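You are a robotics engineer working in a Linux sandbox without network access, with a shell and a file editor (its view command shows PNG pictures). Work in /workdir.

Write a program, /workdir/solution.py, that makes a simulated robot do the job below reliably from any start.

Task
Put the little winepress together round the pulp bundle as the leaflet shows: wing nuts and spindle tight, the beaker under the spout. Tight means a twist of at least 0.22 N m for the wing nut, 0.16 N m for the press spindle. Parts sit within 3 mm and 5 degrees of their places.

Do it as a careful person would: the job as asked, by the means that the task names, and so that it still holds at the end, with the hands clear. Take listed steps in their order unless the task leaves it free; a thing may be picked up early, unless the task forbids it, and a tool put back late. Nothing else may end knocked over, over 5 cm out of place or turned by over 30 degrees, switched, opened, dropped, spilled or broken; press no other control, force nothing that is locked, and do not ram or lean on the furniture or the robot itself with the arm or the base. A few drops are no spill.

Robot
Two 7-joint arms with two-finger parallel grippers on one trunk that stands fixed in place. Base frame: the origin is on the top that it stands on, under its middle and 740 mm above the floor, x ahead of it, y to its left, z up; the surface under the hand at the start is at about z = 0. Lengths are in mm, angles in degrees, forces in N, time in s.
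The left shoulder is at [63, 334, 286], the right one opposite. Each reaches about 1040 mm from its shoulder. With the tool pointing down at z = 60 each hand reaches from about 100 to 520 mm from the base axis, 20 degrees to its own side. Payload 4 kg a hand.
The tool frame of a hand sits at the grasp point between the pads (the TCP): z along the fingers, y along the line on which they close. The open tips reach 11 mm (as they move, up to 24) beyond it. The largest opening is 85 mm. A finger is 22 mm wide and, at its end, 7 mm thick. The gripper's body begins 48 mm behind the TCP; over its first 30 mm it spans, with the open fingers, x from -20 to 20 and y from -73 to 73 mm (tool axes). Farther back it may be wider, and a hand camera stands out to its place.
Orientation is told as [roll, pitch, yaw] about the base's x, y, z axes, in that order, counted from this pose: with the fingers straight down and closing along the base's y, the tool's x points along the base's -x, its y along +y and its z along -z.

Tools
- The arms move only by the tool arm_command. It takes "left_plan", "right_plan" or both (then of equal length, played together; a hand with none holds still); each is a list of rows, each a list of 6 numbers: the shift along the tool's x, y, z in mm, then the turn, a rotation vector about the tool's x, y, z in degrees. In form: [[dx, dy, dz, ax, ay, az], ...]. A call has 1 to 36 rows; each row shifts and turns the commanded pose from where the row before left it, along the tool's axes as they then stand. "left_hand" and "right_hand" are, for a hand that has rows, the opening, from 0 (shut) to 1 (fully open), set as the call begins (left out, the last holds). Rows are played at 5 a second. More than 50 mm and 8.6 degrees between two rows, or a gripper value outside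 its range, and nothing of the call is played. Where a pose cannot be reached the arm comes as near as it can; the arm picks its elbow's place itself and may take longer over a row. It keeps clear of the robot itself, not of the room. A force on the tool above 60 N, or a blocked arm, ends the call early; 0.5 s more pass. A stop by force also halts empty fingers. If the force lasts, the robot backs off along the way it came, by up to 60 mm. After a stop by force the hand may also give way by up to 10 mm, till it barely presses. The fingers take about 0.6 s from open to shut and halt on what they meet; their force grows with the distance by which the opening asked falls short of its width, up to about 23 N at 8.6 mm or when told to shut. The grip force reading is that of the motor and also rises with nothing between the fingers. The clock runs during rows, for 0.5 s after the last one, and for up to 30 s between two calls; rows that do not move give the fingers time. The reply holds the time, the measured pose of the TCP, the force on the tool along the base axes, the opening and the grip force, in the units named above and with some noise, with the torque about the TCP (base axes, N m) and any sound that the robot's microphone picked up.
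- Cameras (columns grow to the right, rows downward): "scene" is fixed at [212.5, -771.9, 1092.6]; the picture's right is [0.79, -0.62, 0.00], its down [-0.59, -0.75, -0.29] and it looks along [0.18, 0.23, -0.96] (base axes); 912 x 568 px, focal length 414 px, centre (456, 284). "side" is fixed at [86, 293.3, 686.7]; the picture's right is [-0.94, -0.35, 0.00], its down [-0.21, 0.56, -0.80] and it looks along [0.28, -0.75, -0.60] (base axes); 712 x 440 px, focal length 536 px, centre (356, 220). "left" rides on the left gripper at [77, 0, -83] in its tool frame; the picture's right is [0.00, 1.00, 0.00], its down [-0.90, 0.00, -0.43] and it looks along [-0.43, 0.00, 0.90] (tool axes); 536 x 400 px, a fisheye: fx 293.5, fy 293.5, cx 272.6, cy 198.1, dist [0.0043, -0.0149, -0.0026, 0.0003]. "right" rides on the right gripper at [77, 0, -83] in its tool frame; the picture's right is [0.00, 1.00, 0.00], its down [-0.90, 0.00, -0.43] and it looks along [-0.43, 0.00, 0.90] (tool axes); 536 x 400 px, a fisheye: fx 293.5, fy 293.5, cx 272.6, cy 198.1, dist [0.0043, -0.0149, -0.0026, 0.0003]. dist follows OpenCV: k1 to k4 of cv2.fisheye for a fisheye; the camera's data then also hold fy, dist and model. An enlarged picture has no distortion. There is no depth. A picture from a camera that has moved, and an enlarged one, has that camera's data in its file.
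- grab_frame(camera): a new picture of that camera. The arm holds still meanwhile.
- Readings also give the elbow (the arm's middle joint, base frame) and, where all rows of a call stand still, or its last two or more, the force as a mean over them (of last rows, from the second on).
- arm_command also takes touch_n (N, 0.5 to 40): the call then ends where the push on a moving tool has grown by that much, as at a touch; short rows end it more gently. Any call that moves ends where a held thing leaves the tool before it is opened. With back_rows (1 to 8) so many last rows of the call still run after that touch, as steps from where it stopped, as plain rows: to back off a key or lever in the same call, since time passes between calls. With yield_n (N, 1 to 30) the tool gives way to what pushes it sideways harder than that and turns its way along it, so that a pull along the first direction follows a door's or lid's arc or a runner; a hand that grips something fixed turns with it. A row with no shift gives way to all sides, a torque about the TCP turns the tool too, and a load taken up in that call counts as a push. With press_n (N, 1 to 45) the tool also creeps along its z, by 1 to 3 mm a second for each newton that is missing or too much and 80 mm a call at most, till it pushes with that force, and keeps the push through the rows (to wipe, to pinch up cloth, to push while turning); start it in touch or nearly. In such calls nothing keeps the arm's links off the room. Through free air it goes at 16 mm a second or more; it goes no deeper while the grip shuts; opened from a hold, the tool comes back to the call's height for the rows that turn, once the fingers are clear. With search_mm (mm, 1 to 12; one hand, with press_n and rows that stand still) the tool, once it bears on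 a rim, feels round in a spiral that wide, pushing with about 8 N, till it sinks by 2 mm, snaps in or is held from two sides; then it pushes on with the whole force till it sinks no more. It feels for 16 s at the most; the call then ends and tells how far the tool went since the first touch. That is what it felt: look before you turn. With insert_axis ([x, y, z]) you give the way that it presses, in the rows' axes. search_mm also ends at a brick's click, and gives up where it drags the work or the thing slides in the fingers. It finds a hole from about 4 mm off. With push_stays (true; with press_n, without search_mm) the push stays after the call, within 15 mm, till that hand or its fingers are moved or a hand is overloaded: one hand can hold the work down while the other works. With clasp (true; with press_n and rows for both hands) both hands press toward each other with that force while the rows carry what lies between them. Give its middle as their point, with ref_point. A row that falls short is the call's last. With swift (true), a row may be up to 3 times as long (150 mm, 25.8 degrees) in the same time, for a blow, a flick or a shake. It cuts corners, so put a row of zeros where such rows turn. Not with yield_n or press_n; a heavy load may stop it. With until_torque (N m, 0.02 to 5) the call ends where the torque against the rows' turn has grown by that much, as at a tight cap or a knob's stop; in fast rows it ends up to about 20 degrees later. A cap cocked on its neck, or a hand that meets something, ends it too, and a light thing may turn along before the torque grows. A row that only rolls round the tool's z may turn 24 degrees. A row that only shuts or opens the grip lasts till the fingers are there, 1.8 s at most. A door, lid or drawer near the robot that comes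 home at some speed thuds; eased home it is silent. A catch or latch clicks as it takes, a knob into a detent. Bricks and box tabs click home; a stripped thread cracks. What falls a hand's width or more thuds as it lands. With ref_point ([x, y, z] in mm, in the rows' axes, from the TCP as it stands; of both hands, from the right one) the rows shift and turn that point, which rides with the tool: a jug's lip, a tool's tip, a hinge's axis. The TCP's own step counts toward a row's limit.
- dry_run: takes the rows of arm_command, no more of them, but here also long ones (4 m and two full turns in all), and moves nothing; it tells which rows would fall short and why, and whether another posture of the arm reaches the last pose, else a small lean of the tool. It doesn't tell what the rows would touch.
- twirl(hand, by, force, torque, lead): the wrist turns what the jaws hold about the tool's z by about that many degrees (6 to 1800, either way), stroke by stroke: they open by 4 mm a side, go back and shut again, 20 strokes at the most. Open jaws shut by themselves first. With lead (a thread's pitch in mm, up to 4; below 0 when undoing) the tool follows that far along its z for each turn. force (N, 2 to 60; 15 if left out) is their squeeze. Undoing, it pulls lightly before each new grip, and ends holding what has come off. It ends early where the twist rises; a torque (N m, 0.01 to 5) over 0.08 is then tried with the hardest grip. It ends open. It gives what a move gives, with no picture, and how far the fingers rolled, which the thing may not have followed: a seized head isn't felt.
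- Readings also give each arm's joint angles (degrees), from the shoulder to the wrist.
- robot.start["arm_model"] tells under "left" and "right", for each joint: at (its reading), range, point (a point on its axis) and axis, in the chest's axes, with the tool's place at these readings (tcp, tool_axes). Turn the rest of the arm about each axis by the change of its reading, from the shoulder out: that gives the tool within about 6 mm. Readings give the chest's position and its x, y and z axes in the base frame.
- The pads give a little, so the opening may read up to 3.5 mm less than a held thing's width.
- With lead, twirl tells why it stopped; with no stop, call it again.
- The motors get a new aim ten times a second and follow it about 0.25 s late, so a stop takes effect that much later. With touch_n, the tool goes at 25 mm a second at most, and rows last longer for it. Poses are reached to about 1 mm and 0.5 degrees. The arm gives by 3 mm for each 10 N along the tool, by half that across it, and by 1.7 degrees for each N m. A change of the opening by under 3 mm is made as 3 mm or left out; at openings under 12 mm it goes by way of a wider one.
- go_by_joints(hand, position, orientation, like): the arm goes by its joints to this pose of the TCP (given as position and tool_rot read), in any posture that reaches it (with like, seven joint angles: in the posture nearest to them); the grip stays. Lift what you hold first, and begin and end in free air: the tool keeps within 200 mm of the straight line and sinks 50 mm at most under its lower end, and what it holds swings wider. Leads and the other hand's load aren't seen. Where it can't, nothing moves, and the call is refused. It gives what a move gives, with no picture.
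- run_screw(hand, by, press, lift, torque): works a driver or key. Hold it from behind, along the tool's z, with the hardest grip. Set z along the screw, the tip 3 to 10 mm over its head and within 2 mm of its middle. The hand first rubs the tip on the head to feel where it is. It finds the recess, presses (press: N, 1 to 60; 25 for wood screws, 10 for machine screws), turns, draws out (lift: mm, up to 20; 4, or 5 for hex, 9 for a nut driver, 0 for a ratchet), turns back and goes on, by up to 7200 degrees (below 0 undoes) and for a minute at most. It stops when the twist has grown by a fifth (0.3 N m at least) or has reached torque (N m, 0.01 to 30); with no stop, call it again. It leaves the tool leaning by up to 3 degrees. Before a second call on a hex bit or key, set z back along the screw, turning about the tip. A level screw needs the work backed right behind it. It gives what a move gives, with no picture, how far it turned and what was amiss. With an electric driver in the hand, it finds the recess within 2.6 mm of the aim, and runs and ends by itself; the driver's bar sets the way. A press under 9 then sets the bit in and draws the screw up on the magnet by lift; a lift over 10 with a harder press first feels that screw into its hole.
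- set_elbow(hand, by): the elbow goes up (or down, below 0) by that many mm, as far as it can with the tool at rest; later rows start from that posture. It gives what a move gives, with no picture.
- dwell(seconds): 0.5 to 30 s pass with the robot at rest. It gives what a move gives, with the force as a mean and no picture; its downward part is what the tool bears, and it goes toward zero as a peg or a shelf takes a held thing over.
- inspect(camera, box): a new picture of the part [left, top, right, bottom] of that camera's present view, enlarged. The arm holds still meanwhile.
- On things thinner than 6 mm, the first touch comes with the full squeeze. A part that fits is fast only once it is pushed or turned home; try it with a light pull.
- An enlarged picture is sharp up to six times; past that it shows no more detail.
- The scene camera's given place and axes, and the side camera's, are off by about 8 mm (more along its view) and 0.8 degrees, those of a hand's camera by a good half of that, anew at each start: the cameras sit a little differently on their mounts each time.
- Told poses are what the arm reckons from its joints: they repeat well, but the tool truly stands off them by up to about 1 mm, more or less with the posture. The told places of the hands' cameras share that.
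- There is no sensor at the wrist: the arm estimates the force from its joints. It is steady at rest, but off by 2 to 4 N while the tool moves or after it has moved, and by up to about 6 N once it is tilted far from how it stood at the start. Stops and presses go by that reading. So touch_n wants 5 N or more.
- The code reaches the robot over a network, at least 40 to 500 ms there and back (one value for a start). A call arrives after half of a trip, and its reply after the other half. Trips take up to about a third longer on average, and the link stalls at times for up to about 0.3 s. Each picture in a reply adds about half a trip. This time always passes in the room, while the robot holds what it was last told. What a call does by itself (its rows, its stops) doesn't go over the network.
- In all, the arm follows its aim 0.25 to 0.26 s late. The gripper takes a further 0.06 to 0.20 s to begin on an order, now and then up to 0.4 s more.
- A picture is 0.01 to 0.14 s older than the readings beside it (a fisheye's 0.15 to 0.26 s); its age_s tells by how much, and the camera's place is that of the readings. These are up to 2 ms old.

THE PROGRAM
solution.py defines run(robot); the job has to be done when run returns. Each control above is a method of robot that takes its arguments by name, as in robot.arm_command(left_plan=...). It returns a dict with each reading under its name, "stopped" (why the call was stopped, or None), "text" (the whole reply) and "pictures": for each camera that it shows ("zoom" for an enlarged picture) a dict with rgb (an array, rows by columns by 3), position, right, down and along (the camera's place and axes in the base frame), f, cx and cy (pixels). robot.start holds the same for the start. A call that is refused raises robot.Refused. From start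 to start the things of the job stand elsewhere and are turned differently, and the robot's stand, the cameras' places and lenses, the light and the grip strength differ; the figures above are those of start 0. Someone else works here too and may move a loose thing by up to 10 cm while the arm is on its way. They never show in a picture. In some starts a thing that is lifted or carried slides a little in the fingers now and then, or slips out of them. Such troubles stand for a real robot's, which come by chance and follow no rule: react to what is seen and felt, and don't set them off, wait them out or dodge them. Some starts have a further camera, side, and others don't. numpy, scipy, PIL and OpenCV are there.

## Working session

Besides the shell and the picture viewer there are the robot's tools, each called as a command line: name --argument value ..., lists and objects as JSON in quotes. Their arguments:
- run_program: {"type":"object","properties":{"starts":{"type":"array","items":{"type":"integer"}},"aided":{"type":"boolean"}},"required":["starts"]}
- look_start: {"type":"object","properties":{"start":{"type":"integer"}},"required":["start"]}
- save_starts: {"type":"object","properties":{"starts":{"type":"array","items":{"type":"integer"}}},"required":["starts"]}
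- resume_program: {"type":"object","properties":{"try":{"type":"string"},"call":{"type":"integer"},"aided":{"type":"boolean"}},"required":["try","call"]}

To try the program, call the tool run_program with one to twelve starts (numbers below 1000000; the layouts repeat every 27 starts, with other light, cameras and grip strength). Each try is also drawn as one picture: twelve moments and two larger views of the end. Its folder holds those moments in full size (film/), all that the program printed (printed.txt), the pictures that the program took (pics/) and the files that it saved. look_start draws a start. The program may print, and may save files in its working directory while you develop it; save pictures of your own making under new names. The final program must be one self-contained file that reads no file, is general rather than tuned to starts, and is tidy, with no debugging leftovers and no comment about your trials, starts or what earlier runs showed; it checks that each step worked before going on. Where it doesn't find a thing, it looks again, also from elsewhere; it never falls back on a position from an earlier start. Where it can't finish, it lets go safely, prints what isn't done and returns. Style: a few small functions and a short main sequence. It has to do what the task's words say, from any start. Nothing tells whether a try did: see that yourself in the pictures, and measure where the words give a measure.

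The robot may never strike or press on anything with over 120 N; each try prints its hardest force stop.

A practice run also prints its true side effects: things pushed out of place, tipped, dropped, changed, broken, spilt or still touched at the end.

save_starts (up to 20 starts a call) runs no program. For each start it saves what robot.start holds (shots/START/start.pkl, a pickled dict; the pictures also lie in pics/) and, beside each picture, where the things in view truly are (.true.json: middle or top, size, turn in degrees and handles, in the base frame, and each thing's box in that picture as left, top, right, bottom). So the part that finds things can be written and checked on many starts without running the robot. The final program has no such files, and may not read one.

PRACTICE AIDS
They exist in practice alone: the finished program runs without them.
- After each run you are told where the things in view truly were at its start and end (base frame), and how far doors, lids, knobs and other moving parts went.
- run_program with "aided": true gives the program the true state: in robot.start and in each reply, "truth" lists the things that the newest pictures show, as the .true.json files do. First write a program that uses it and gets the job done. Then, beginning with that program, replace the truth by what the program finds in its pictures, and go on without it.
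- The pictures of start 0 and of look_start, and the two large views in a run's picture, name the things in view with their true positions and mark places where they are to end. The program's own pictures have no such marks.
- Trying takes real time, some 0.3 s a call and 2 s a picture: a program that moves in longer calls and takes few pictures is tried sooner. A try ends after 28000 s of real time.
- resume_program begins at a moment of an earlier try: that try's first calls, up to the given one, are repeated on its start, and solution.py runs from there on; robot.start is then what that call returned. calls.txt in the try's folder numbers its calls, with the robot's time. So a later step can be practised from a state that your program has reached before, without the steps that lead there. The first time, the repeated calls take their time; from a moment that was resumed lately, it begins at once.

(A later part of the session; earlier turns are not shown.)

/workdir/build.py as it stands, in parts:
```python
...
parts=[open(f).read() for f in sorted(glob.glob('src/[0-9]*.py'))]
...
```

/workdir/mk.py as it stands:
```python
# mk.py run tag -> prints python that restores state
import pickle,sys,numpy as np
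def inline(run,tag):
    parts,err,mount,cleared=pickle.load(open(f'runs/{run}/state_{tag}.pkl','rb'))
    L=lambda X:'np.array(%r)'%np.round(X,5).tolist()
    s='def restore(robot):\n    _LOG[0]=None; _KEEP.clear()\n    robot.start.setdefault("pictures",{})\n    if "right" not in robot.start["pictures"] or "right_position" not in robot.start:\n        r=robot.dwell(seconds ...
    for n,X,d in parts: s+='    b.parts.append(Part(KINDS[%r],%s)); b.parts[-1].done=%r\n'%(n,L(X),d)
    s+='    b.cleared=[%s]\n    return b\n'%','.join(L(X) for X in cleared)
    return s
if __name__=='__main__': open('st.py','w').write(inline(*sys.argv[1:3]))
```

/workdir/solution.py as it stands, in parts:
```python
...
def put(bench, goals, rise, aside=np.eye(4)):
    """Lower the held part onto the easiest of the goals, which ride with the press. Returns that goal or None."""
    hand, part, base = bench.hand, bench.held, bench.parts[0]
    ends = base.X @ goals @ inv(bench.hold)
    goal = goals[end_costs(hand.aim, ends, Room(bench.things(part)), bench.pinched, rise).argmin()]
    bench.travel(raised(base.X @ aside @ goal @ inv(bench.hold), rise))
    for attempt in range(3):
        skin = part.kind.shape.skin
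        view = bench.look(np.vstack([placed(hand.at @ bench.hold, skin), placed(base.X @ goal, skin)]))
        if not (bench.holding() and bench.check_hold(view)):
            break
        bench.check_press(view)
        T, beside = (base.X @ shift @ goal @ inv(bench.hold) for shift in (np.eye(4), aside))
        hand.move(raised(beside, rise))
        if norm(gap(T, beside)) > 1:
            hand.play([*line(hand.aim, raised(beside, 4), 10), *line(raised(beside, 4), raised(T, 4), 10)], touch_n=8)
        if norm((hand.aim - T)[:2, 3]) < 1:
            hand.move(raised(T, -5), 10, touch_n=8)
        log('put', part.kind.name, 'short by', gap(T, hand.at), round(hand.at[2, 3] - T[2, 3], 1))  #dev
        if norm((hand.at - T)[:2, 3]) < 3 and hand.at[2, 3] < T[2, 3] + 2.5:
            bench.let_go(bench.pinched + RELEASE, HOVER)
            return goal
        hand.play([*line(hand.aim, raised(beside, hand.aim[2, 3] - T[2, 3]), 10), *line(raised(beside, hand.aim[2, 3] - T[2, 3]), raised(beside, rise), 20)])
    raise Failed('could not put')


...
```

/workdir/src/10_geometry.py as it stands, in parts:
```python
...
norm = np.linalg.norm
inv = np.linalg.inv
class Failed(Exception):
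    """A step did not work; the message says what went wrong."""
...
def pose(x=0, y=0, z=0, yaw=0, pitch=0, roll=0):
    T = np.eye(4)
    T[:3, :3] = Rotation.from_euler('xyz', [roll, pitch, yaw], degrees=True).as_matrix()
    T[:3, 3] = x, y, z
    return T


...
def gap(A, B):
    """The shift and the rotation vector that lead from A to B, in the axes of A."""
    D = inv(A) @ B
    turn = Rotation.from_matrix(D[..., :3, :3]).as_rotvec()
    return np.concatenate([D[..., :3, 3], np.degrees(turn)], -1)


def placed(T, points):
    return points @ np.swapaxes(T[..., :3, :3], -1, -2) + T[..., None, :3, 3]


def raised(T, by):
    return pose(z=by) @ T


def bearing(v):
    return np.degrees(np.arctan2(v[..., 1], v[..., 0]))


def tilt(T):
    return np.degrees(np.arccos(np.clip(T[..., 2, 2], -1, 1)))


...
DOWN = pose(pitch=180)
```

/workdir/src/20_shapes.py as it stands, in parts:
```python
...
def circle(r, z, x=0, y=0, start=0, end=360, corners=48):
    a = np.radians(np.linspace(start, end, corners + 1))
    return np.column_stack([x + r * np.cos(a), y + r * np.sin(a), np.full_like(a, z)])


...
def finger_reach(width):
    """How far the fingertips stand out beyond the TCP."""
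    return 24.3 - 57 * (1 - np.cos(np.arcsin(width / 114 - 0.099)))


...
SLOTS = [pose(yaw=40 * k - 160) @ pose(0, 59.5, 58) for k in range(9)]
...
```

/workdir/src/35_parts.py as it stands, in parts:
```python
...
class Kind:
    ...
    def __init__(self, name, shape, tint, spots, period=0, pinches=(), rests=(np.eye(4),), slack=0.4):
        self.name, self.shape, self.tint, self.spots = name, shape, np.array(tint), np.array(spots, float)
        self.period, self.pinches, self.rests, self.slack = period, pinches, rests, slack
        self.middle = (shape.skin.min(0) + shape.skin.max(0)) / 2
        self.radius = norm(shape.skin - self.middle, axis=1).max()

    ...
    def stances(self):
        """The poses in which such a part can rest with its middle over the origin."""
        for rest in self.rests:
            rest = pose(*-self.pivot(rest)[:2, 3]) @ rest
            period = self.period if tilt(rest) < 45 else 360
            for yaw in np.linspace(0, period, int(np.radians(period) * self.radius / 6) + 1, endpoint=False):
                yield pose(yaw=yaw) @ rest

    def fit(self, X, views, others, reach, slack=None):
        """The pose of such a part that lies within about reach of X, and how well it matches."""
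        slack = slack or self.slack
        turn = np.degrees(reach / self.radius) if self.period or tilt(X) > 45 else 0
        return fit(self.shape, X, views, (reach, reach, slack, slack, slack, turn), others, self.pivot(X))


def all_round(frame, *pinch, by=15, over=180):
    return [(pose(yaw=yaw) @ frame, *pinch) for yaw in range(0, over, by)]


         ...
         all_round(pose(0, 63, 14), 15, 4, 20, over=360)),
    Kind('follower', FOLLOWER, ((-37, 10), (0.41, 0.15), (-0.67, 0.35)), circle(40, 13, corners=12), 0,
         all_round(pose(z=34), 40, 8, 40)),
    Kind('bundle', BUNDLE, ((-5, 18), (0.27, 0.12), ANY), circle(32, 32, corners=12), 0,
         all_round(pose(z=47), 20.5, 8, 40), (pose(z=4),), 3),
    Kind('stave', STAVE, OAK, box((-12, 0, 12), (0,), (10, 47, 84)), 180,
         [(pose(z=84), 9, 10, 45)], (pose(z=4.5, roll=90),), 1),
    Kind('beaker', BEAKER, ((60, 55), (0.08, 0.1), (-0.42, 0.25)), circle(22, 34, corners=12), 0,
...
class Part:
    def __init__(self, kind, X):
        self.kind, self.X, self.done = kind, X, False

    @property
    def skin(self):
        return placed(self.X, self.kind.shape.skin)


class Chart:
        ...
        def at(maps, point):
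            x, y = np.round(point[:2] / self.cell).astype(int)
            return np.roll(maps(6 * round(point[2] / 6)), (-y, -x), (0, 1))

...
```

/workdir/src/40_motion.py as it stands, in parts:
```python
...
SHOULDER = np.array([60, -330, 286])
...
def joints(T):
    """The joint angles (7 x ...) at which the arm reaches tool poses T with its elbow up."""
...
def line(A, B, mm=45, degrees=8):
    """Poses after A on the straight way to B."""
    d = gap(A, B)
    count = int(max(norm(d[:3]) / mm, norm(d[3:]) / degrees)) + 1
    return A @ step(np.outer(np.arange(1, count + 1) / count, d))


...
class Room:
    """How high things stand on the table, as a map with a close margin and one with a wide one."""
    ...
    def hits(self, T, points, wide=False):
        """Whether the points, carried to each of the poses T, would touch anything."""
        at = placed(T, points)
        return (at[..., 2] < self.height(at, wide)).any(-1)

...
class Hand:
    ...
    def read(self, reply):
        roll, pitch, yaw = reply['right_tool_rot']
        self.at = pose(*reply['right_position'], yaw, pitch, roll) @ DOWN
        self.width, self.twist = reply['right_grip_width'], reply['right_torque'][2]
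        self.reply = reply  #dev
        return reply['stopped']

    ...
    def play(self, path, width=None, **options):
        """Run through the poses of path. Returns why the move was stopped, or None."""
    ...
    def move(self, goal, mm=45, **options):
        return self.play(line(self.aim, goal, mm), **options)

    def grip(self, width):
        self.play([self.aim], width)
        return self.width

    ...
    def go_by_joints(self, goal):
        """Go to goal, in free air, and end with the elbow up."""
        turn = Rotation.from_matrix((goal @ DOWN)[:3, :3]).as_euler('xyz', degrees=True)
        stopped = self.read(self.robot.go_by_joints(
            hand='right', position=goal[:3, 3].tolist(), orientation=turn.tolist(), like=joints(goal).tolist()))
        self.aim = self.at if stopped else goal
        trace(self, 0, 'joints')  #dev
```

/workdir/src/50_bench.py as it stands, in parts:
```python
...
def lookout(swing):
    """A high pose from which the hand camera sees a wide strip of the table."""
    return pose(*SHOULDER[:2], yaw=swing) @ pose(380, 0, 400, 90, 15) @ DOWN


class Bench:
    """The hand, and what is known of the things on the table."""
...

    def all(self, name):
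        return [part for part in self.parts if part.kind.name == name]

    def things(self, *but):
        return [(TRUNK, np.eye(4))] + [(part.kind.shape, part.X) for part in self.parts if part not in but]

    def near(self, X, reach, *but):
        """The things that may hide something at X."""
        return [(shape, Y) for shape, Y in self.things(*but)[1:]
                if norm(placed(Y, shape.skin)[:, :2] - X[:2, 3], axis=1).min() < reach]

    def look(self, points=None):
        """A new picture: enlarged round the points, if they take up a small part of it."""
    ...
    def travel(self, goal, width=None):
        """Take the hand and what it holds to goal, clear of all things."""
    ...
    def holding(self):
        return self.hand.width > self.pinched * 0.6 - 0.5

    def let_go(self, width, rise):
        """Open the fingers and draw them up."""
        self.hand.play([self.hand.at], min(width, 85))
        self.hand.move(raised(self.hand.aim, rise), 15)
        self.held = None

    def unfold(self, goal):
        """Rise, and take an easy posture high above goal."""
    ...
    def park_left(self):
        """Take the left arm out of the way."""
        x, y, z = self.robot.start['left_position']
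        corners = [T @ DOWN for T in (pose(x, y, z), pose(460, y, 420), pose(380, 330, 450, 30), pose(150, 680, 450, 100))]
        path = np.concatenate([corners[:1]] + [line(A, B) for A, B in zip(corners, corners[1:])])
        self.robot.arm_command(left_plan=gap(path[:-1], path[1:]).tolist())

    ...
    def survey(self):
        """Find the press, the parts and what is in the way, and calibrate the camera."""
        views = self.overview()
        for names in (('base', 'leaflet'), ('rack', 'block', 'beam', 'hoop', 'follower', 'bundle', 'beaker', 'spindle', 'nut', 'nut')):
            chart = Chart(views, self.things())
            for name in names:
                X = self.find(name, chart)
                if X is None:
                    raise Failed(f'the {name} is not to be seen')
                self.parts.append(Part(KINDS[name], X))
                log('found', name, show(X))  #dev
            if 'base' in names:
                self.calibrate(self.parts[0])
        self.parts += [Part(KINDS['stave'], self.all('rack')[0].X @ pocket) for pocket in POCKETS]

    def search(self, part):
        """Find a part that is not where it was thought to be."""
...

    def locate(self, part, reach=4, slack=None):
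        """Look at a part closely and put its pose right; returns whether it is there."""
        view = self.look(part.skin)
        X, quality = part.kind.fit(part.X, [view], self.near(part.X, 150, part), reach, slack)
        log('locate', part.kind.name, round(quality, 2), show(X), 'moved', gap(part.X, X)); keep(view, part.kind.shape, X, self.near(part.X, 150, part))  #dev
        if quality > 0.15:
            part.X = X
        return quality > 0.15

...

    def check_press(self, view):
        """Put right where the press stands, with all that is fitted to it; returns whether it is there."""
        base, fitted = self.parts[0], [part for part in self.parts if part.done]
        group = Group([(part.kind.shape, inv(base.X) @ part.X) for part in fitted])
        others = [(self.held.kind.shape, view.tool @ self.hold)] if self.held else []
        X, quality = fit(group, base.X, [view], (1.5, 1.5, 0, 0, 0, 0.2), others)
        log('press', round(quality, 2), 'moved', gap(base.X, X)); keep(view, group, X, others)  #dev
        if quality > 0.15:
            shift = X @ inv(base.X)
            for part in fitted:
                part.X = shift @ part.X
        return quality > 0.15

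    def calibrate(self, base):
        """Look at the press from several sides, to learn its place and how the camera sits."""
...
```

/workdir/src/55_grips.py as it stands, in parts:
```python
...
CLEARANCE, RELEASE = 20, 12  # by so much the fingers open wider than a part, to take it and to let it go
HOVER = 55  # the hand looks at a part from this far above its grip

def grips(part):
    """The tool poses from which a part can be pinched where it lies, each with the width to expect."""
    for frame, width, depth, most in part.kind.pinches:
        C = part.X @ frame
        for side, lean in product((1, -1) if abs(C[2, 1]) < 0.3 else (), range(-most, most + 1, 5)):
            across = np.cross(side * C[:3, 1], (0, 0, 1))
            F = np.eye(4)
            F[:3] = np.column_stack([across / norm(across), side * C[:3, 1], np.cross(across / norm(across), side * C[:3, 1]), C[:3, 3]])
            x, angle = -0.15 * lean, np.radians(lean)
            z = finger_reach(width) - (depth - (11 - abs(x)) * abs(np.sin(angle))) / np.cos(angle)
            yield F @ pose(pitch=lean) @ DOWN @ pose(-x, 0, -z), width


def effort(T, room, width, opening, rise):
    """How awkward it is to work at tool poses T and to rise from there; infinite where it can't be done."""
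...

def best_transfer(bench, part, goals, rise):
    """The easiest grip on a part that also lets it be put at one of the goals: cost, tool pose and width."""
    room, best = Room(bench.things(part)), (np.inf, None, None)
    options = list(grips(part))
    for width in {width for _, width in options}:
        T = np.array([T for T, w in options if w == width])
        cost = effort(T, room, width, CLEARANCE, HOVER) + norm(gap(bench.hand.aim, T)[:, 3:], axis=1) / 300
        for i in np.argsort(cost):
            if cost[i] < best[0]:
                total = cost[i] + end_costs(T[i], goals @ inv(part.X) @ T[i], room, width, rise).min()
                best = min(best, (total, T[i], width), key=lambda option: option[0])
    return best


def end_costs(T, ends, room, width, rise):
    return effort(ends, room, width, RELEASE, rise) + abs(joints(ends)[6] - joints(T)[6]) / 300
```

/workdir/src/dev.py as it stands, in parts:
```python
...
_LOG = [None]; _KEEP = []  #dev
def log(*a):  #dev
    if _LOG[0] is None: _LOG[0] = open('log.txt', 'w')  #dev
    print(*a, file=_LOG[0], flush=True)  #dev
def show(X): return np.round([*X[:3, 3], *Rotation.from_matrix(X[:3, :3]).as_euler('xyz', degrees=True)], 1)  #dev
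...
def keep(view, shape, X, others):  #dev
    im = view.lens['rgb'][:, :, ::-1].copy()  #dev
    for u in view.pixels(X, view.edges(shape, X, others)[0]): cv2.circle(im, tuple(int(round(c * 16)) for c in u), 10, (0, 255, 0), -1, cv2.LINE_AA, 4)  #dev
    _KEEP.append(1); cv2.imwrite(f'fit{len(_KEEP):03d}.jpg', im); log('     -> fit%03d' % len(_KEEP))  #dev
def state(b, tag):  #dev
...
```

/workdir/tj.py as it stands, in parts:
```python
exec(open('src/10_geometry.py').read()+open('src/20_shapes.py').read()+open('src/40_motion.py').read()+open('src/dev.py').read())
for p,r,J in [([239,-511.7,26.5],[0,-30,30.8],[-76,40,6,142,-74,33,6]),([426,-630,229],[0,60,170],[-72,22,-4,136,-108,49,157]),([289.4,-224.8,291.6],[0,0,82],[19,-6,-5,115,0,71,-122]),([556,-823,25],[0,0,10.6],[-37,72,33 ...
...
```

```bash
cd /workdir && python3 - <<'E'
p='src/40_motion.py'; s=open(p).read()
s=s.replace('''    def grip(self, width):''','''    def toward(self, goal):
        """The aim that brings the hand to a goal near by, given how it now stands off its aim."""
        return self.aim @ inv(self.at) @ goal

    def grip(self, width):''')
open(p,'w').write(s)

p='src/50_bench.py'; s=open(p).read()
s=s.replace('''        self.hand.play([self.hand.at], min(width, 85))
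        self.hand.move(raised(self.hand.aim, rise), 15)
        self.held = None''','''        self.held = None
        self.hand.grip(min(width, 85))
        self.hand.move(raised(self.hand.aim, rise), 15)''')
a=s.index('    def locate('); b=s.index('    def check_press(')
s=s[:a]+'''    def locate(self, part, view, reach=4, slack=None):
        """Put the pose of a part right by a close view; returns whether it is there."""
        X, quality = part.kind.fit(part.X, [view], self.near(part.X, 150, part), reach, slack)
        log('locate', part.kind.name, round(quality, 2), show(X), 'moved', gap(part.X, X)); keep(view, part.kind.shape, X, self.near(part.X, 150, part))  #dev
        if quality > part.kind.match:
            part.X = X
        return quality > part.kind.match

    def check_hold(self, view):
        """Put right how the held part sits in the fingers; returns whether it shows there."""
        kind, pivot = self.held.kind, view.tool @ pose(z=15)
        X, quality = max((fit(kind.shape, view.tool @ self.hold, [view], spread, (), pivot)
                          for spread in ((2.5, 0.7, 2.5, 1, 3, 1), (5, 0.7, 5, 1, 9, 1))), key=lambda match: match[1])
        log('hold', kind.name, round(quality, 2), 'moved', gap(pivot, X @ inv(view.tool @ self.hold) @ pivot)); keep(view, kind.shape, X, ())  #dev
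        if quality > kind.match:
            self.hold = inv(view.tool) @ X
        return quality > kind.match

'''+s[b:]
open(p,'w').write(s)

p='src/35_parts.py'; s=open(p).read()
s=s.replace("        self.middle = ","        self.match = 0.15\n        self.middle = ")
s=s.replace("[(pose(z=84), 9, 10, 45)]","[(pose(z=84), 9, 10, 45), (pose(z=84, yaw=90), 34, 3.5, 50)]")
s=s.replace("all_round(pose(z=47), 20.5, 8, 40), (pose(z=4),), 3)","all_round(pose(z=47), 20.5, 8, 40), (pose(z=4),), 2)")
open(p,'w').write(s)

p='src/55_grips.py'; s=open(p).read()
s=s.replace('''def grips(part):
    """The tool poses from which a part can be pinched where it lies, each with the width to expect."""
    for frame, width, depth, most in part.kind.pinches:
        C = part.X @ frame''','''def grips(kind, X):
    """The tool poses from which a part at X can be pinched, each with the width to expect."""
    for frame, width, depth, most in kind.pinches:
        C = X @ frame''')
s=s.replace('''def best_transfer(bench, part, goals, rise):
    """The easiest grip on a part that also lets it be put at one of the goals: cost, tool pose and width."""
    room, best = Room(bench.things(part)), (np.inf, None, None)
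    options = list(grips(part))
    for width in {width for _, width in options}:
        T = np.array([T for T, w in options if w == width])
        cost = effort(T, room, width, CLEARANCE, HOVER) + norm(gap(bench.hand.aim, T)[:, 3:], axis=1) / 300
        for i in np.argsort(cost):
            if cost[i] < best[0]:
                total = cost[i] + end_costs(T[i], goals @ inv(part.X) @ T[i], room, width, rise).min()
                best = min(best, (total, T[i], width), key=lambda option: option[0])
    return best
''','''def best_grip(kind, X, goals, rise, room, start):
    """The easiest grip on a part at X that lets it be put at one of the goals: cost, tool pose and width."""
    options, best = list(grips(kind, X)), (np.inf, None, None)
    for width in dict.fromkeys(width for _, width in options):
        T = np.array([T for T, w in options if w == width])
        cost = effort(T, room, width, CLEARANCE, HOVER) + norm(gap(start, T)[:, 3:], axis=1) / 300
        for i in np.argsort(cost):
            if cost[i] < best[0]:
                total = cost[i] + end_costs(T[i], goals @ inv(X) @ T[i], room, width, rise).min()
                best = min(best, (total, T[i], width), key=lambda option: option[0])
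        if best[0] < np.inf:
            break
    return best
''')
open(p,'w').write(s)
E
cat > src/60_work.py <<'E'


# ---------------------------------------------------------------- picking and placing

def spun(X, by):
    return np.array([X @ pose(yaw=yaw) for yaw in range(0, 360, by)])


class Job:
    """The poses in which a part may end, and the way in: down by rise, beside them by aside.

    They ride with the press unless they are on_table. The part may be let go from drop above them.
    """

    def __init__(self, seats, rise, aside=0, drop=0, on_table=False):
        self.seats, self.rise, self.aside, self.drop, self.on_table = np.array(seats), rise, aside, drop, on_table

    def goals(self, bench):
        return self.seats if self.on_table else bench.base.X @ self.seats


def plan(bench, part, job):
    """The next leg of a job, with the grip for it: the job itself, or a stop at which to grip anew."""
    kind, room, start = part.kind, Room(bench.things(part)), bench.hand.aim

    def grip_for(leg, X):
        return best_grip(kind, X, raised(leg.goals(bench), leg.drop), leg.rise, room, start)

    pockets = [X for name, origin in bench.cleared if name == kind.name == 'stave' for X in spun(origin, 180)]
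    spots = [kind.pivot(part.X)] + [origin for name, origin in bench.cleared if name in ('hoop', 'follower', 'beam')]
    flat = [pose(*spot[:2, 3], yaw=yaw) @ next(kind.stances()) for spot in spots for yaw in range(0, 360, 30)]
    leg = job
    for stops, rise in ((pockets, 45), (flat, 30), ([], 0)):
        cost, T, width = grip_for(leg, part.X)
        log('grip', kind.name, 'direct' if leg is job else 'stop', round(cost, 2), None if T is None else show(T @ DOWN), width)  #dev
        if T is not None:
            return leg, T, width
        stops = [X for X in stops if stops is pockets or not room.hits(raised(X, 16), kind.shape.skin, wide=True)]
        costs = np.array([grip_for(leg, X)[0] for X in stops])
        if np.isfinite(costs).any():
            leg = Job(np.array(stops)[costs < costs.min() + 0.7], rise, drop=2, on_table=True)
    raise Failed(f'the {kind.name} lies where it cannot be gripped')


def pick(bench, part, job):
    """Take hold of a part and lift it. Returns the leg of the job that this grip is good for."""
    hand, seen = bench.hand, False
    for _ in range(5):
        leg, T, width = plan(bench, part, job)
        if seen and norm(gap(hand.aim, raised(T, HOVER))) < 20:
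            break
        bench.travel(raised(T, HOVER), 85)
        seen = bench.locate(part, bench.look(part.skin))
        if not seen:
            bench.search(part)
    else:
        raise Failed(f'the {part.kind.name} does not show clearly')
    hand.play([hand.toward(raised(T, HOVER))] * 3, min(85, width + CLEARANCE))
    hand.move(raised(hand.aim, -HOVER), 10, touch_n=10)
    if hand.at[2, 3] < T[2, 3] + 5 and abs(hand.grip(0) - width) < 5:
        bench.held, bench.hold, bench.pinched = part, inv(hand.at) @ part.X, hand.width
        if part.origin is None:
            part.origin = part.X
            bench.cleared.append((part.kind.name, part.X))
        low = raised(hand.aim, 20)
        hand.play([*line(hand.aim, low, 5), *line(low, raised(low, max(30, np.ptp(part.skin[:, 2]) - 8)), 20)])
        return leg
    bench.let_go(width + CLEARANCE, HOVER)
    raise Failed(f'the fingers missed the {part.kind.name}')


def put(bench, job):
    """Lower the held part onto the easiest of a job's seats and let go. Returns the number of that seat."""
    hand, part = bench.hand, bench.held
    ends = raised(job.goals(bench), job.drop) @ inv(bench.hold)
    choice = end_costs(hand.aim, ends, Room(bench.things(part)), bench.pinched, job.rise).argmin()
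    outward = pose(*-job.aside * bench.base.X[:3, 1])
    bench.travel(outward @ raised(ends[choice], job.rise))
    for _ in range(3):
        skin = part.kind.shape.skin
        view = bench.look(np.vstack([placed(hand.at @ bench.hold, skin), placed(job.goals(bench)[choice], skin)]))
        if not (bench.holding() and bench.check_hold(view)):
            raise Failed(f'the {part.kind.name} has slipped')
        if not job.on_table:
            bench.check_press(view)
        end = raised(job.goals(bench)[choice], job.drop) @ inv(bench.hold)
        T = hand.toward(end)
        hand.move(outward @ raised(T, job.rise))
        corners = [hand.aim] + [outward @ raised(T, 4), raised(T, 4)] * bool(job.aside) + [raised(T, -5 - job.drop)]
        hand.play(np.concatenate([line(A, B, 10) for A, B in zip(corners, corners[1:])]), touch_n=8)
        log('put', part.kind.name, 'short by', gap(end, hand.at), round(hand.at[2, 3] - end[2, 3], 1))  #dev
        if norm((hand.at - end)[:2, 3]) < 4 and hand.at[2, 3] < end[2, 3] + 2.5:
            part.X = job.goals(bench)[choice]
            bench.let_go(bench.pinched + RELEASE, HOVER)
            return choice
        beside = outward @ raised(T, hand.aim[2, 3] - T[2, 3] + 2)
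        hand.play([*line(hand.aim, beside, 10), *line(beside, outward @ raised(T, job.rise), 20)])
    raise Failed(f'the {part.kind.name} does not go into its place')


def offset(bench, part, seat):
    """How far a part stands off its seat on the press: sideways, upward and in tilt."""
    bench.hand.grip(85)
    view = bench.look(np.vstack([part.skin, placed(bench.base.X, circle(70, 70))]))
    if not bench.locate(part, view, 2, 1.5):
        return np.full(3, np.inf)
    bench.check_press(view, part)
    shift = (part.kind.pivot(part.X) - part.kind.pivot(bench.base.X @ seat))[:3, 3]
    log('offset', part.kind.name, shift, round(tilt(part.X), 1))  #dev
    return np.array([norm(shift[:2]), abs(shift[2]), tilt(part.X)])


def install(bench, part, job):
    """Bring a part to one of its seats and see that it sits there. Returns that seat."""
    trouble = None
    for attempt in range(8):
        try:
            if not bench.held:
                leg = pick(bench, part, job)
            choice = put(bench, leg)
            if leg is job:
                if (offset(bench, part, job.seats[choice]) < (2.2 if attempt < 2 else 3, 4, 5)).all():
                    part.done = True
                    return job.seats[choice]
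                raise Failed(f'the {part.kind.name} sits badly')
        except Failed as error:
            log('TROUBLE', error)  #dev
            trouble = error
            if bench.held and not bench.holding():
                bench.let_go(85, 30)
                bench.search(part)
    raise trouble


def screw_down(bench, part, tips, hub, pitch, twist):
    """Turn a nut or the spindle by its hub, half a turn at a time, until it resists with that twist.

    The fingertips stay at the height tips.
    """
    hand, wide = bench.hand, 2 * part.kind.shape.skin[:, 0].max() + 14
    X = pose(*part.X[:2, 3], tips + finger_reach(hub), bearing(part.X[:3, 0]))
    T = min(spun(X, 180) @ DOWN, key=lambda T: abs(joints(T)[6] - 15))
    bench.travel(raised(T, HOVER), 85)
    view = bench.look(np.vstack([part.skin, placed(bench.base.X, circle(70, 70))]))
    bench.locate(part, view, 2, 1.5)
    bench.check_press(view, part)
    T = hand.toward(pose(*part.X[:2, 3] - X[:2, 3]) @ T)
    hand.play([raised(T, HOVER)] * 2, wide)
    hand.move(T, 10, touch_n=10)
    turn = joints(T)[6] + 90
    for stroke in range(20):
        hand.grip(0)
        angles = np.linspace(0, turn, int(turn / 8) + 2)[1:]
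        stopped = hand.play([T @ pose(z=pitch * a / 360, yaw=a) for a in angles], until_torque=twist)
        log('stroke', stroke, round(gap(T, hand.at)[5]), hand.twist, stopped)  #dev
        hand.grip(wide)
        if stopped:
            break
        back = [T @ pose(yaw=a) for a in np.linspace(turn, turn - 180, 16)[1:]]
        hand.play(back)
        T, turn = back[-1], 180
    part.X = pose(*part.X[:3, 3], bearing(hand.at[:3, 0]))
    bench.let_go(85, HOVER)
    bench.locate(part, bench.look(part.skin), 2, 6)
E
python3 - <<'E'
p='/workdir/src/50_bench.py'; s=open(p).read()
s=s.replace('''    def check_press(self, view):''','''    def check_press(self, view, *loose):''')
s=s.replace('''        base, fitted = self.parts[0], [part for part in self.parts if part.done]''','''        base, fitted = self.base, [part for part in self.parts if part.done and part not in loose]''')
s=s.replace('''        others = [(self.held.kind.shape, view.tool @ self.hold)] if self.held else []
        X, quality = fit(group''','''        others = [(part.kind.shape, part.X) for part in loose]
        others += [(self.held.kind.shape, view.tool @ self.hold)] if self.held else []
        X, quality = fit(group''')
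s=s.replace('''    def all(self, name):''','''    @property
    def base(self):
        return self.parts[0]

    def all(self, name):''')
s=s.replace("self.calibrate(self.parts[0])","self.calibrate(self.base)")
open(p,'w').write(s)
p='/workdir/src/35_parts.py'; s=open(p).read()
s=s.replace("        self.kind, self.X, self.done = kind, X, False","        self.kind, self.X, self.origin, self.done = kind, X, None, False")
open(p,'w').write(s)
s=open('/workdir/mk.py').read()
s=s.replace("','.join(L(X) for X in cleared)","','.join('(%r,%s)'%(n,L(X)) for n,X in cleared)")
open('/workdir/mk.py','w').write(s)
E
cat > x2.py <<'E'
def run(robot):
    _LOG[0]=None; _KEEP.clear()
    b=Bench(robot); b.park_left(); b.hand.go_by_joints(lookout(-48)); b.survey(); state(b,'survey')
    rest(b,0)
E
cat > x4.py <<'E'
def rest(b,first):
    if first<=0: install(b,b.all('bundle')[0],Job(spun(pose(z=78.5),15),50)); state(b,'bundle')
    if first<=1:
      free=list(SLOTS)
      for p in sorted(b.all('stave'),key=lambda p:norm(p.X[:2,3]-SHOULDER[:2])):
        g=install(b,p,Job(np.concatenate([spun(S,180) for S in free]),105)); free=[S for S in free if norm((S-g)[:2,3])>5]
      state(b,'staves')
    if first<=2: install(b,b.all('hoop')[0],Job(spun(pose(z=136),15),38,drop=6.5)); state(b,'hoop')
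    if first<=3: install(b,b.all('follower')[0],Job(spun(pose(z=114),15),60)); state(b,'follower')
    if first<=4: install(b,b.all('beam')[0],Job(spun(pose(z=172),180),45)); state(b,'beam')
    if first<=5:
      free=[pose(x,0,197.5) for x in (-125,125)]
      for k,p in enumerate(b.all('nut')):
        g=install(b,p,Job(np.concatenate([spun(S,15) for S in free]),30)); free=[S for S in free if norm((S-g)[:2,3])>5]; state(b,f'nut{k}')
        screw_down(b,p,193,18.5,1.25,0.35); state(b,f'tight{k}')
    if first<=6:
      p=b.all('spindle')[0]; install(b,p,Job(spun(pose(z=169),15),45)); state(b,'spindle')
      screw_down(b,p,200,20,4,0.3); state(b,'pressed')
    install(b,b.all('beaker')[0],Job(spun(pose(0,-116,4),15),70,28)); state(b,'beaker')
E
python3 build.py x4.py x2.py; cat tp.py
```

```text
1161 lines
exec(open('dv.py').read())
import sys
def spun(Y,by): return np.array([Y@pose(yaw=a) for a in range(0,360,by)])
for s in map(int,sys.argv[1:]):
    b=Bench.__new__(Bench); b.parts=[Part(KINDS[n],X) for n,X in pickle.load(open(f'my/parts{s}.pkl','rb')) if n!='saucer']
    B=b.all('base')[0].X; out=[]; t=time.time()
    def do(p,goals,rise,fallback):
        goals=B@goals; c,T,w=best_transfer(b,p,goals,rise)
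        if T is None: out.append(p.kind.name[:4]+' **'); p.X=B@fallback; return
        ends=goals@inv(p.X)@T; i=effort(ends,Room(b.things(p)),w,10,rise).argmin(); p.X=goals[i]
        out.append(f'{p.kind.name[:4] if p.kind.name!="stave" else ""} {c:.1f}({180-tilt(T):.0f},{180-tilt(ends[i]):.0f}{",w" if w==3 else ""})'); return i
    do(b.all('bundle')[0],spun(pose(z=78.5),15),50,pose(z=78.5))
    free=list(SLOTS)
    for p in sorted(b.all('stave'),key=lambda p:norm(p.X[:2,3]-SHOULDER[:2])):
        i=do(p,np.concatenate([spun(S,180) for S in free]),105,free[0]); free.pop((i or 0)//2)
    do(b.all('hoop')[0],spun(pose(z=136),15),45,pose(z=136)); do(b.all('follower')[0],spun(pose(z=114),15),60,pose(z=114)); do(b.all('beam')[0],spun(pose(z=172),180),45,pose(z=172))
    for p,x in zip(b.all('nut'),(125,-125)): do(p,spun(pose(x,0,197.5),15),30,pose(x,0,190)); p.X=B@pose(x,0,190)
    do(b.all('spindle')[0],spun(pose(z=169),15),45,pose(z=169)); do(b.all('beaker')[0],spun(pose(0,-116,4),15),10,pose())
    print(s,round(time.time()-t),' '.join(out),flush=True)
```

run_program --starts '[27,28]'

```text
start 27: the program crashed; ended at 519 s after 288 calls; force stops 0; side effects: none; picture: runs/020_start27/film.png
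truly, at the start (base frame, mm): winepress base middle [409.0, -510.0, 101.0], turned -87.0 degrees; oak stave middle [201.0, -160.0, 52.0], turned -98.0 degrees; oak stave middle [194.0, -212.0, 52.0], turned -98.0 degrees; oak stave middle [187.0, -264.0, 52.0], turned -98.0 degrees; oak stave middle [249.0, -167.0, 52.0], turned -98.0 degrees; oak stave middle [242.0, -218.0, 52.0], turned -98.0 degrees; oak stave middle [235.0, -270.0, 52.0], turned -98.0 degrees; oak stave middle [296.0, -173.0, 52.0], turned -98.0 degrees; oak stave middle [290.0, -225.0, 52.0], turned -98.0 degrees; oak stave middle [283.0, -276.0, 52.0], turned -98.0 degrees; tied pulp bundle middle [164.0, -692.0, 33.0], turned 40.0 degrees; steel hoop middle [440.0, -135.0, 10.0], turned -72.0 degrees; wooden follower middle [246.0, -850.0, 22.0], turned -82.0 degrees; crossbeam middle [555.0, -824.0, 9.0], turned -169.0 degrees; juice beaker middle [159.0, -390.0, 19.0], turned -33.0 degrees; wing nut middle [245.0, -508.0, 10.0], turned -59.0 degrees
truly, at the end (base frame, mm): winepress base middle [409.0, -511.0, 101.0], turned -87.0 degrees; oak stave middle [380.0, -491.0, 105.0], turned -107.0 degrees; oak stave middle [404.0, -459.0, 105.0], turned -148.0 degrees; oak stave middle [449.0, -567.0, 105.0], turned -167.0 degrees; oak stave middle [483.0, -546.0, 105.0], turned -127.0 degrees; oak stave middle [409.0, -562.0, 105.0], turned 152.0 degrees; oak stave middle [381.0, -533.0, 105.0], turned -66.0 degrees; oak stave middle [444.0, -450.0, 105.0], turned 173.0 degrees; oak stave middle [480.0, -469.0, 105.0], turned -47.0 degrees; oak stave middle [495.0, -507.0, 105.0], turned 92.0 degrees; tied pulp bundle middle [436.0, -510.0, 106.0], turned 87.0 degrees; steel hoop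 middle [437.0, -509.0, 146.0], turned -132.0 degrees; wooden follower middle [437.0, -510.0, 136.0], turned -35.0 degrees; crossbeam middle [436.0, -508.0, 181.0], turned -87.0 degrees; juice beaker middle [159.0, -390.0, 19.0], turned -33.0 degrees; wing nut middle [442.0, -634.0, 205.0], turned 53.0 degrees
Traceback (most recent call last):
  File "solution.py", line 1161, in run
    rest(b,0)
    ~~~~^^^^^
  File "solution.py", line 1151, in rest
    screw_down(b,p,193,18.5,1.25,0.35); state(b,f'tight{k}')
    ~~~~~~~~~~^^^^^^^^^^^^^^^^^^^^^^^^
  File "solution.py", line 1112, in screw_down
    hand.play(back)
    ~~~~~~~~~^^^^^^
  File "solution.py", line 686, in play
    stopped = self.read(self.robot.arm_command(right_plan=self.rows(part), **options))
                        ~~~~~~~~~~~~~~~~~~~~~~^^^^^^^^^^^^^^^^^^^^^^^^^^^^^^^^^^^^^^^
Refused: row 1 steps farther than a row can; nothing moved

start 28: the program crashed; ended at 777 s after 341 calls; force stops 0; side effects: none; picture: runs/020_start28/film.png
truly, at the start (base frame, mm): winepress base middle [377.0, -517.0, 101.0], turned -89.0 degrees; oak stave middle [228.0, -166.0, 52.0], turned -107.0 degrees; oak stave middle [213.0, -216.0, 52.0], turned -107.0 degrees; oak stave middle [198.0, -265.0, 52.0], turned -107.0 degrees; oak stave middle [274.0, -179.0, 52.0], turned -107.0 degrees; oak stave middle [259.0, -229.0, 52.0], turned -107.0 degrees; oak stave middle [244.0, -279.0, 52.0], turned -107.0 degrees; oak stave middle [320.0, -193.0, 52.0], turned -107.0 degrees; oak stave middle [305.0, -243.0, 52.0], turned -107.0 degrees; oak stave middle [290.0, -293.0, 52.0], turned -107.0 degrees; tied pulp bundle middle [345.0, -763.0, 34.0], turned -99.0 degrees; steel hoop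 middle [435.0, -245.0, 10.0], turned -90.0 degrees; wooden follower middle [80.0, -817.0, 22.0], turned -103.0 degrees; crossbeam middle [652.0, -713.0, 9.0], turned 141.0 degrees; juice beaker middle [133.0, -447.0, 19.0], turned -38.0 degrees; wing nut middle [192.0, -591.0, 10.0], turned -36.0 degrees
truly, at the end (base frame, mm): winepress base middle [377.0, -517.0, 101.0], turned -89.0 degrees; oak stave middle [450.0, -555.0, 105.0], turned 51.0 degrees; oak stave middle [373.0, -466.0, 105.0], turned -149.0 degrees; oak stave middle [464.0, -516.0, 105.0], turned 91.0 degrees; oak stave middle [415.0, -575.0, 105.0], turned -169.0 degrees; oak stave middle [347.0, -497.0, 105.0], turned -109.0 degrees; oak stave middle [374.0, -569.0, 105.0], turned 151.0 degrees; oak stave middle [414.0, -458.0, 105.0], turned 171.0 degrees; oak stave middle [450.0, -478.0, 105.0], turned -49.0 degrees; oak stave middle [348.0, -538.0, 105.0], turned 111.0 degrees; tied pulp bundle middle [404.0, -518.0, 106.0], turned -71.0 degrees; steel hoop middle [405.0, -516.0, 146.0], turned -135.0 degrees; wooden follower middle [405.0, -517.0, 136.0], turned -34.0 degrees; crossbeam middle [404.0, -518.0, 181.0], turned 91.0 degrees; juice beaker middle [133.0, -447.0, 19.0], turned -38.0 degrees; wing nut middle [192.0, -591.0, 10.0], turned -36.0 degrees
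Traceback (most recent call last):
  File "solution.py", line 1161, in run
    rest(b,0)
    ~~~~^^^^^
  File "solution.py", line 1151, in rest
    screw_down(b,p,193,18.5,1.25,0.35); state(b,f'tight{k}')
    ~~~~~~~~~~^^^^^^^^^^^^^^^^^^^^^^^^
  File "solution.py", line 1112, in screw_down
    hand.play(back)
    ~~~~~~~~~^^^^^^
  File "solution.py", line 686, in play
    stopped = self.read(self.robot.arm_command(right_plan=self.rows(part), **options))
                        ~~~~~~~~~~~~~~~~~~~~~~^^^^^^^^^^^^^^^^^^^^^^^^^^^^^^^^^^^^^^^
Refused: row 1 steps farther than a row can; nothing moved
```

```bash
cd /workdir; cat > lg.sh <<'E'
#!/bin/bash
# lg.sh run [from] : compact log
f=runs/$1/log.txt
sed -n "/${2:-STATE survey}/,\$p" $f | grep -v '^   t \|travel\|candidate\|-> fit' | sed 's/ \+/ /g; s/\[ /[/g' | awk '/^grip/{printf "\n%s %s %s|", $2,$3,$4; next} /^locate/{printf " L%s",$3; next} /^hold/{printf " H%s",$3; for(i=5;i<=NF;i++) printf " %s",$i; next} /^press/{printf " P%s",$2; next} /^put/{printf " put %s",$NF; next} /^offset/{printf " off"; for(i=3;i<=NF;i++) printf " %s",$i; next} {printf " <%s>", substr($0,1,110)}'; echo
E
chmod +x lg.sh; ./lg.sh 020_start27;  ./lg.sh 020_start28
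```

```text
 <STATE survey t 43.9>
bundle direct 0.11| L0.3
bundle direct 0.02| H0.29 [-1.5 -1.2 0.1 -1.1 1.2 -0.4] P0.59 put -0.2 L0.31 P0.58 off [-0.1 -0.5 0.5] 1.2 <STATE bundle t 80.9>
stave direct 1.2| L0.46
stave direct 1.17| H0.61 [-0. -1. 1.1 -0.4 0.2 -0.2] P0.47 put -1.4 L0.54 P0.43 off [0.8 0.6 0.7] 0.6
stave direct 0.79| L0.5
stave direct 0.61| H0.58 [-0.8 -0.3 -1. 0.1 -0.5 -0.6] P0.44 put 0.8 L0.54 P0.44 off [0.6 0.5 0. ] 0.4
stave direct 1.03| L0.49
stave direct 0.92| H0.62 [-0.4 0.4 -2.4 0.4 -0.2 -0. ] P0.45 put 1.2 L0.55 P0.39 off [0. 1.5 0.6] 0.2
stave direct 0.4| L0.47
stave direct 0.31| H0.56 [-0.9 0.3 -1.3 0.2 -0.3 -0.3] P0.4 put 0.5 L0.57 P0.41 off [0.4 -1.3 -0.1] 1.5
stave direct 0.69| L0.64
stave direct 0.33| H0.58 [-1.2 0. -0.5 0.2 -0.3 0.4] P0.42 put 1.0 L0.55 P0.39 off [-0.6 1.1 -0.4] 2.0
stave direct 0.56| L0.6
stave direct 0.55| H0.58 [-1.2 -0.7 -0.7 0.5 -0.1 -0.1] P0.41 put 0.2 L0.51 P0.35 off [-0.3 -1. 0.4] 0.2
stave direct 0.68| L0.65
stave direct 0.69| H0.52 [-0.5 -0.8 -0.5 -0.6 -0.1 0.3] P0.34 put -0.9 L0.58 P0.32 off [-0. -0.4 0.3] 0.3
stave direct 0.58| L0.63
stave direct 0.52| H0.54 [-0.2 -0.5 -0.5 -0.4 -0.6 -0.3] P0.36 put -0.4 L0.53 P0.34 off [1.9 -0.2 -0.1] 1.6
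stave direct 1.56| L0.61
stave direct 1.13| H0.55 [-1.5 -0.1 -1.3 0. 0.8 -0.1] P0.37 put 0.2 L0.52 P0.29 off [1.4 1.2 0.3] 1.7 <STATE staves t 335.9>
hoop direct 0.05| L0.64
hoop direct 0.02| H0.51 [2.7 0.3 -0.3 -0.3 -0.3 0.4] P0.35 put -3.5 L0.61 P0.32 off [1.2 0.3 -0.4] 0.2 <STATE hoop t 360.2>
follower direct 0.02| L0.63
follower direct 0.01| H0.55 [-0.7 -0.6 -0.4 -0.1 -0.1 -0.5] P0.48 put -0.8 L0.54 P0.49 off [1.6 -0.2 -0.5] 0.3 <STATE follower t 385.6>
beam direct 0.32| L0.75
beam direct 0.22| H0.57 [-1.4 -1.1 -0.2 0.2 0.4 0. ] P0.44 put -1.8 L0.61 P0.46 off [0.4 0.3 -1.1] 0.4 <STATE beam t 411.9>
nut direct 2.93| L0.42
nut direct 2.47| H0.45 [0.7 -0.8 -0.6 0.6 -1.8 -0.6] P0.54 put 0.5 L0.4 P0.54 off [-0.1 -0. 1.7] 1.7 <STATE nut0 t 440.1> L0.46 P0.48 <stroke 0 131 0.16 None> <stroke 1 180 0.05 None> <stroke 2 -180 0.14 None> <stroke 3 -180 0.06 None> <stroke 4 -180 -0.1 None> <stroke 5 -180 0.06 None>
 <STATE survey t 63.1>
bundle direct 0.06| L0.31
bundle direct 0.03| H0.3 [0.1 -0.3 -0.3 -0.9 0.6 0. ] P0.55 put 0.1 L0.3 P0.53 off [-0. -1.2 -0.1] 1.0 <STATE bundle t 110.2>
stave direct 1.09| L0.57
stave direct 1.05| H0.48 [0.1 0.5 -0.9 0.3 -0.1 0.3] P0.45 put -0.2 L0.53 P0.42 off [0. -0.2 -0. ] 0.2
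stave direct 0.9| L0.57
stave direct 0.39| H0.51 [-0. -0.9 -1.3 -0.2 -0. -0.2] P0.4 put 0.5 L0.48 P0.43 off [0.4 0.3 -0.1] 0.1
stave direct 0.79| L0.55
stave direct 0.74| H0.55 [0.1 0.1 0.7 0. 0.6 0.7] P0.38 put 0.1 L0.48 P0.41 off [-0. 0.3 0.3] 0.5
stave direct 0.67| L0.54
stave direct 0.36| H0.53 [0.1 -0.9 0.1 -0.4 -0.2 -0.5] P0.43 put 0.4 L0.49 P0.4 off [-0.1 -0.1 0.1] 0.1
stave direct 0.4| L0.52
stave direct 0.43| H0.61 [-0.1 -0.5 0.1 0.1 -0. 0.1] P0.38 put 0.5 L0.55 P0.34 off [-1.1 -0.4 -0.3] 1.8
stave direct 0.92| L0.63
stave direct 0.44| H0.53 [0.7 0.9 -0.3 0.4 -0.6 0.3] P0.42 put 0.3 L0.55 P0.35 off [-0.3 -0.6 0.7] 0.3
stave direct 0.56| L0.5
stave direct 0.51| H0.5 [0.1 -0.1 0.9 0.2 0.3 0.4] P0.38 put -0.4 L0.49 P0.38 off [-1. 2.6 -1.6] 0.7 <TROUBLE the stave sits badly>
stave direct 0.02| L0.61
stave direct 0.01| H0.51 [-0. 0.1 -0.7 0. 0.4 0.5] P0.38 put -0.7 L0.51 P0.38 off [-0. 0.1 -1.2] 0.2
stave direct 1.46| L0.63
stave direct 1.06| H0.53 [0.4 0.1 1. 0. -0.1 -0.1] P0.35 put -0.8 L0.52 P0.37 off [0.1 0.4 0. ] 0.2
stave direct 1.33| L0.63
stave direct 1.11| H0.5 [0.3 0.1 -0.1 -0. -0.6 0. ] P0.37 put 0.1 L0.52 P0.35 off [-0.5 1.4 -1.7] 0.6 <STATE staves t 470.4>
hoop direct 0.04| L0.58
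hoop direct 0.01| H0.5 [0.3 0.1 -0.5 2.3 -0.1 -0.2] P0.44 put -6.6 L0.56 P0.39 off [0.7 0.7 -0.2] 0.2 <STATE hoop t 502.2>
follower direct 0.01| L0.01 <search follower>
follower direct 0.07| L0.61
follower direct 0.02| H0.54 [0.6 -0.2 -0.3 -0. -0.2 0.1] P0.47 put -0.3 L0.52 P0.46 off [0.5 0.2 -0.4] 0.1 <STATE follower t 585.5>
beam direct 0.46| L0.7
beam direct 0.23| H0.54 [-0.5 -0.4 3. 0.2 0.6 -0.1] P0.42 put 28.0 H0.54 [-0.1 -0. 0.2 0.1 -0.2 0. ] P0.44 put -1.1 L0.61 P0.45 off [0.1 0.2 -1.5] 0.2 <STATE beam t 624.0>
nut direct 2.69| L0.36
nut direct 2.4| H0.42 [1.1 -0.6 -0.8 0.7 -1.8 -1.4] P0.5 put 2.0 L0.37 P0.46 off [-0.2 0.6 1.6] 1.7 <STATE nut0 t 657.2> L0.44 P0.47 <stroke 0 148 0.13 None> <stroke 1 -180 0.21 None> <stroke 2 -180 0.18 None> <stroke 3 -180 0.06 None> <stroke 4 -180 0.12 None> <stroke 5 -179 0.14 None> <stroke 6 -179 0.16 None> <stroke 7 -179 0.11 None>
```

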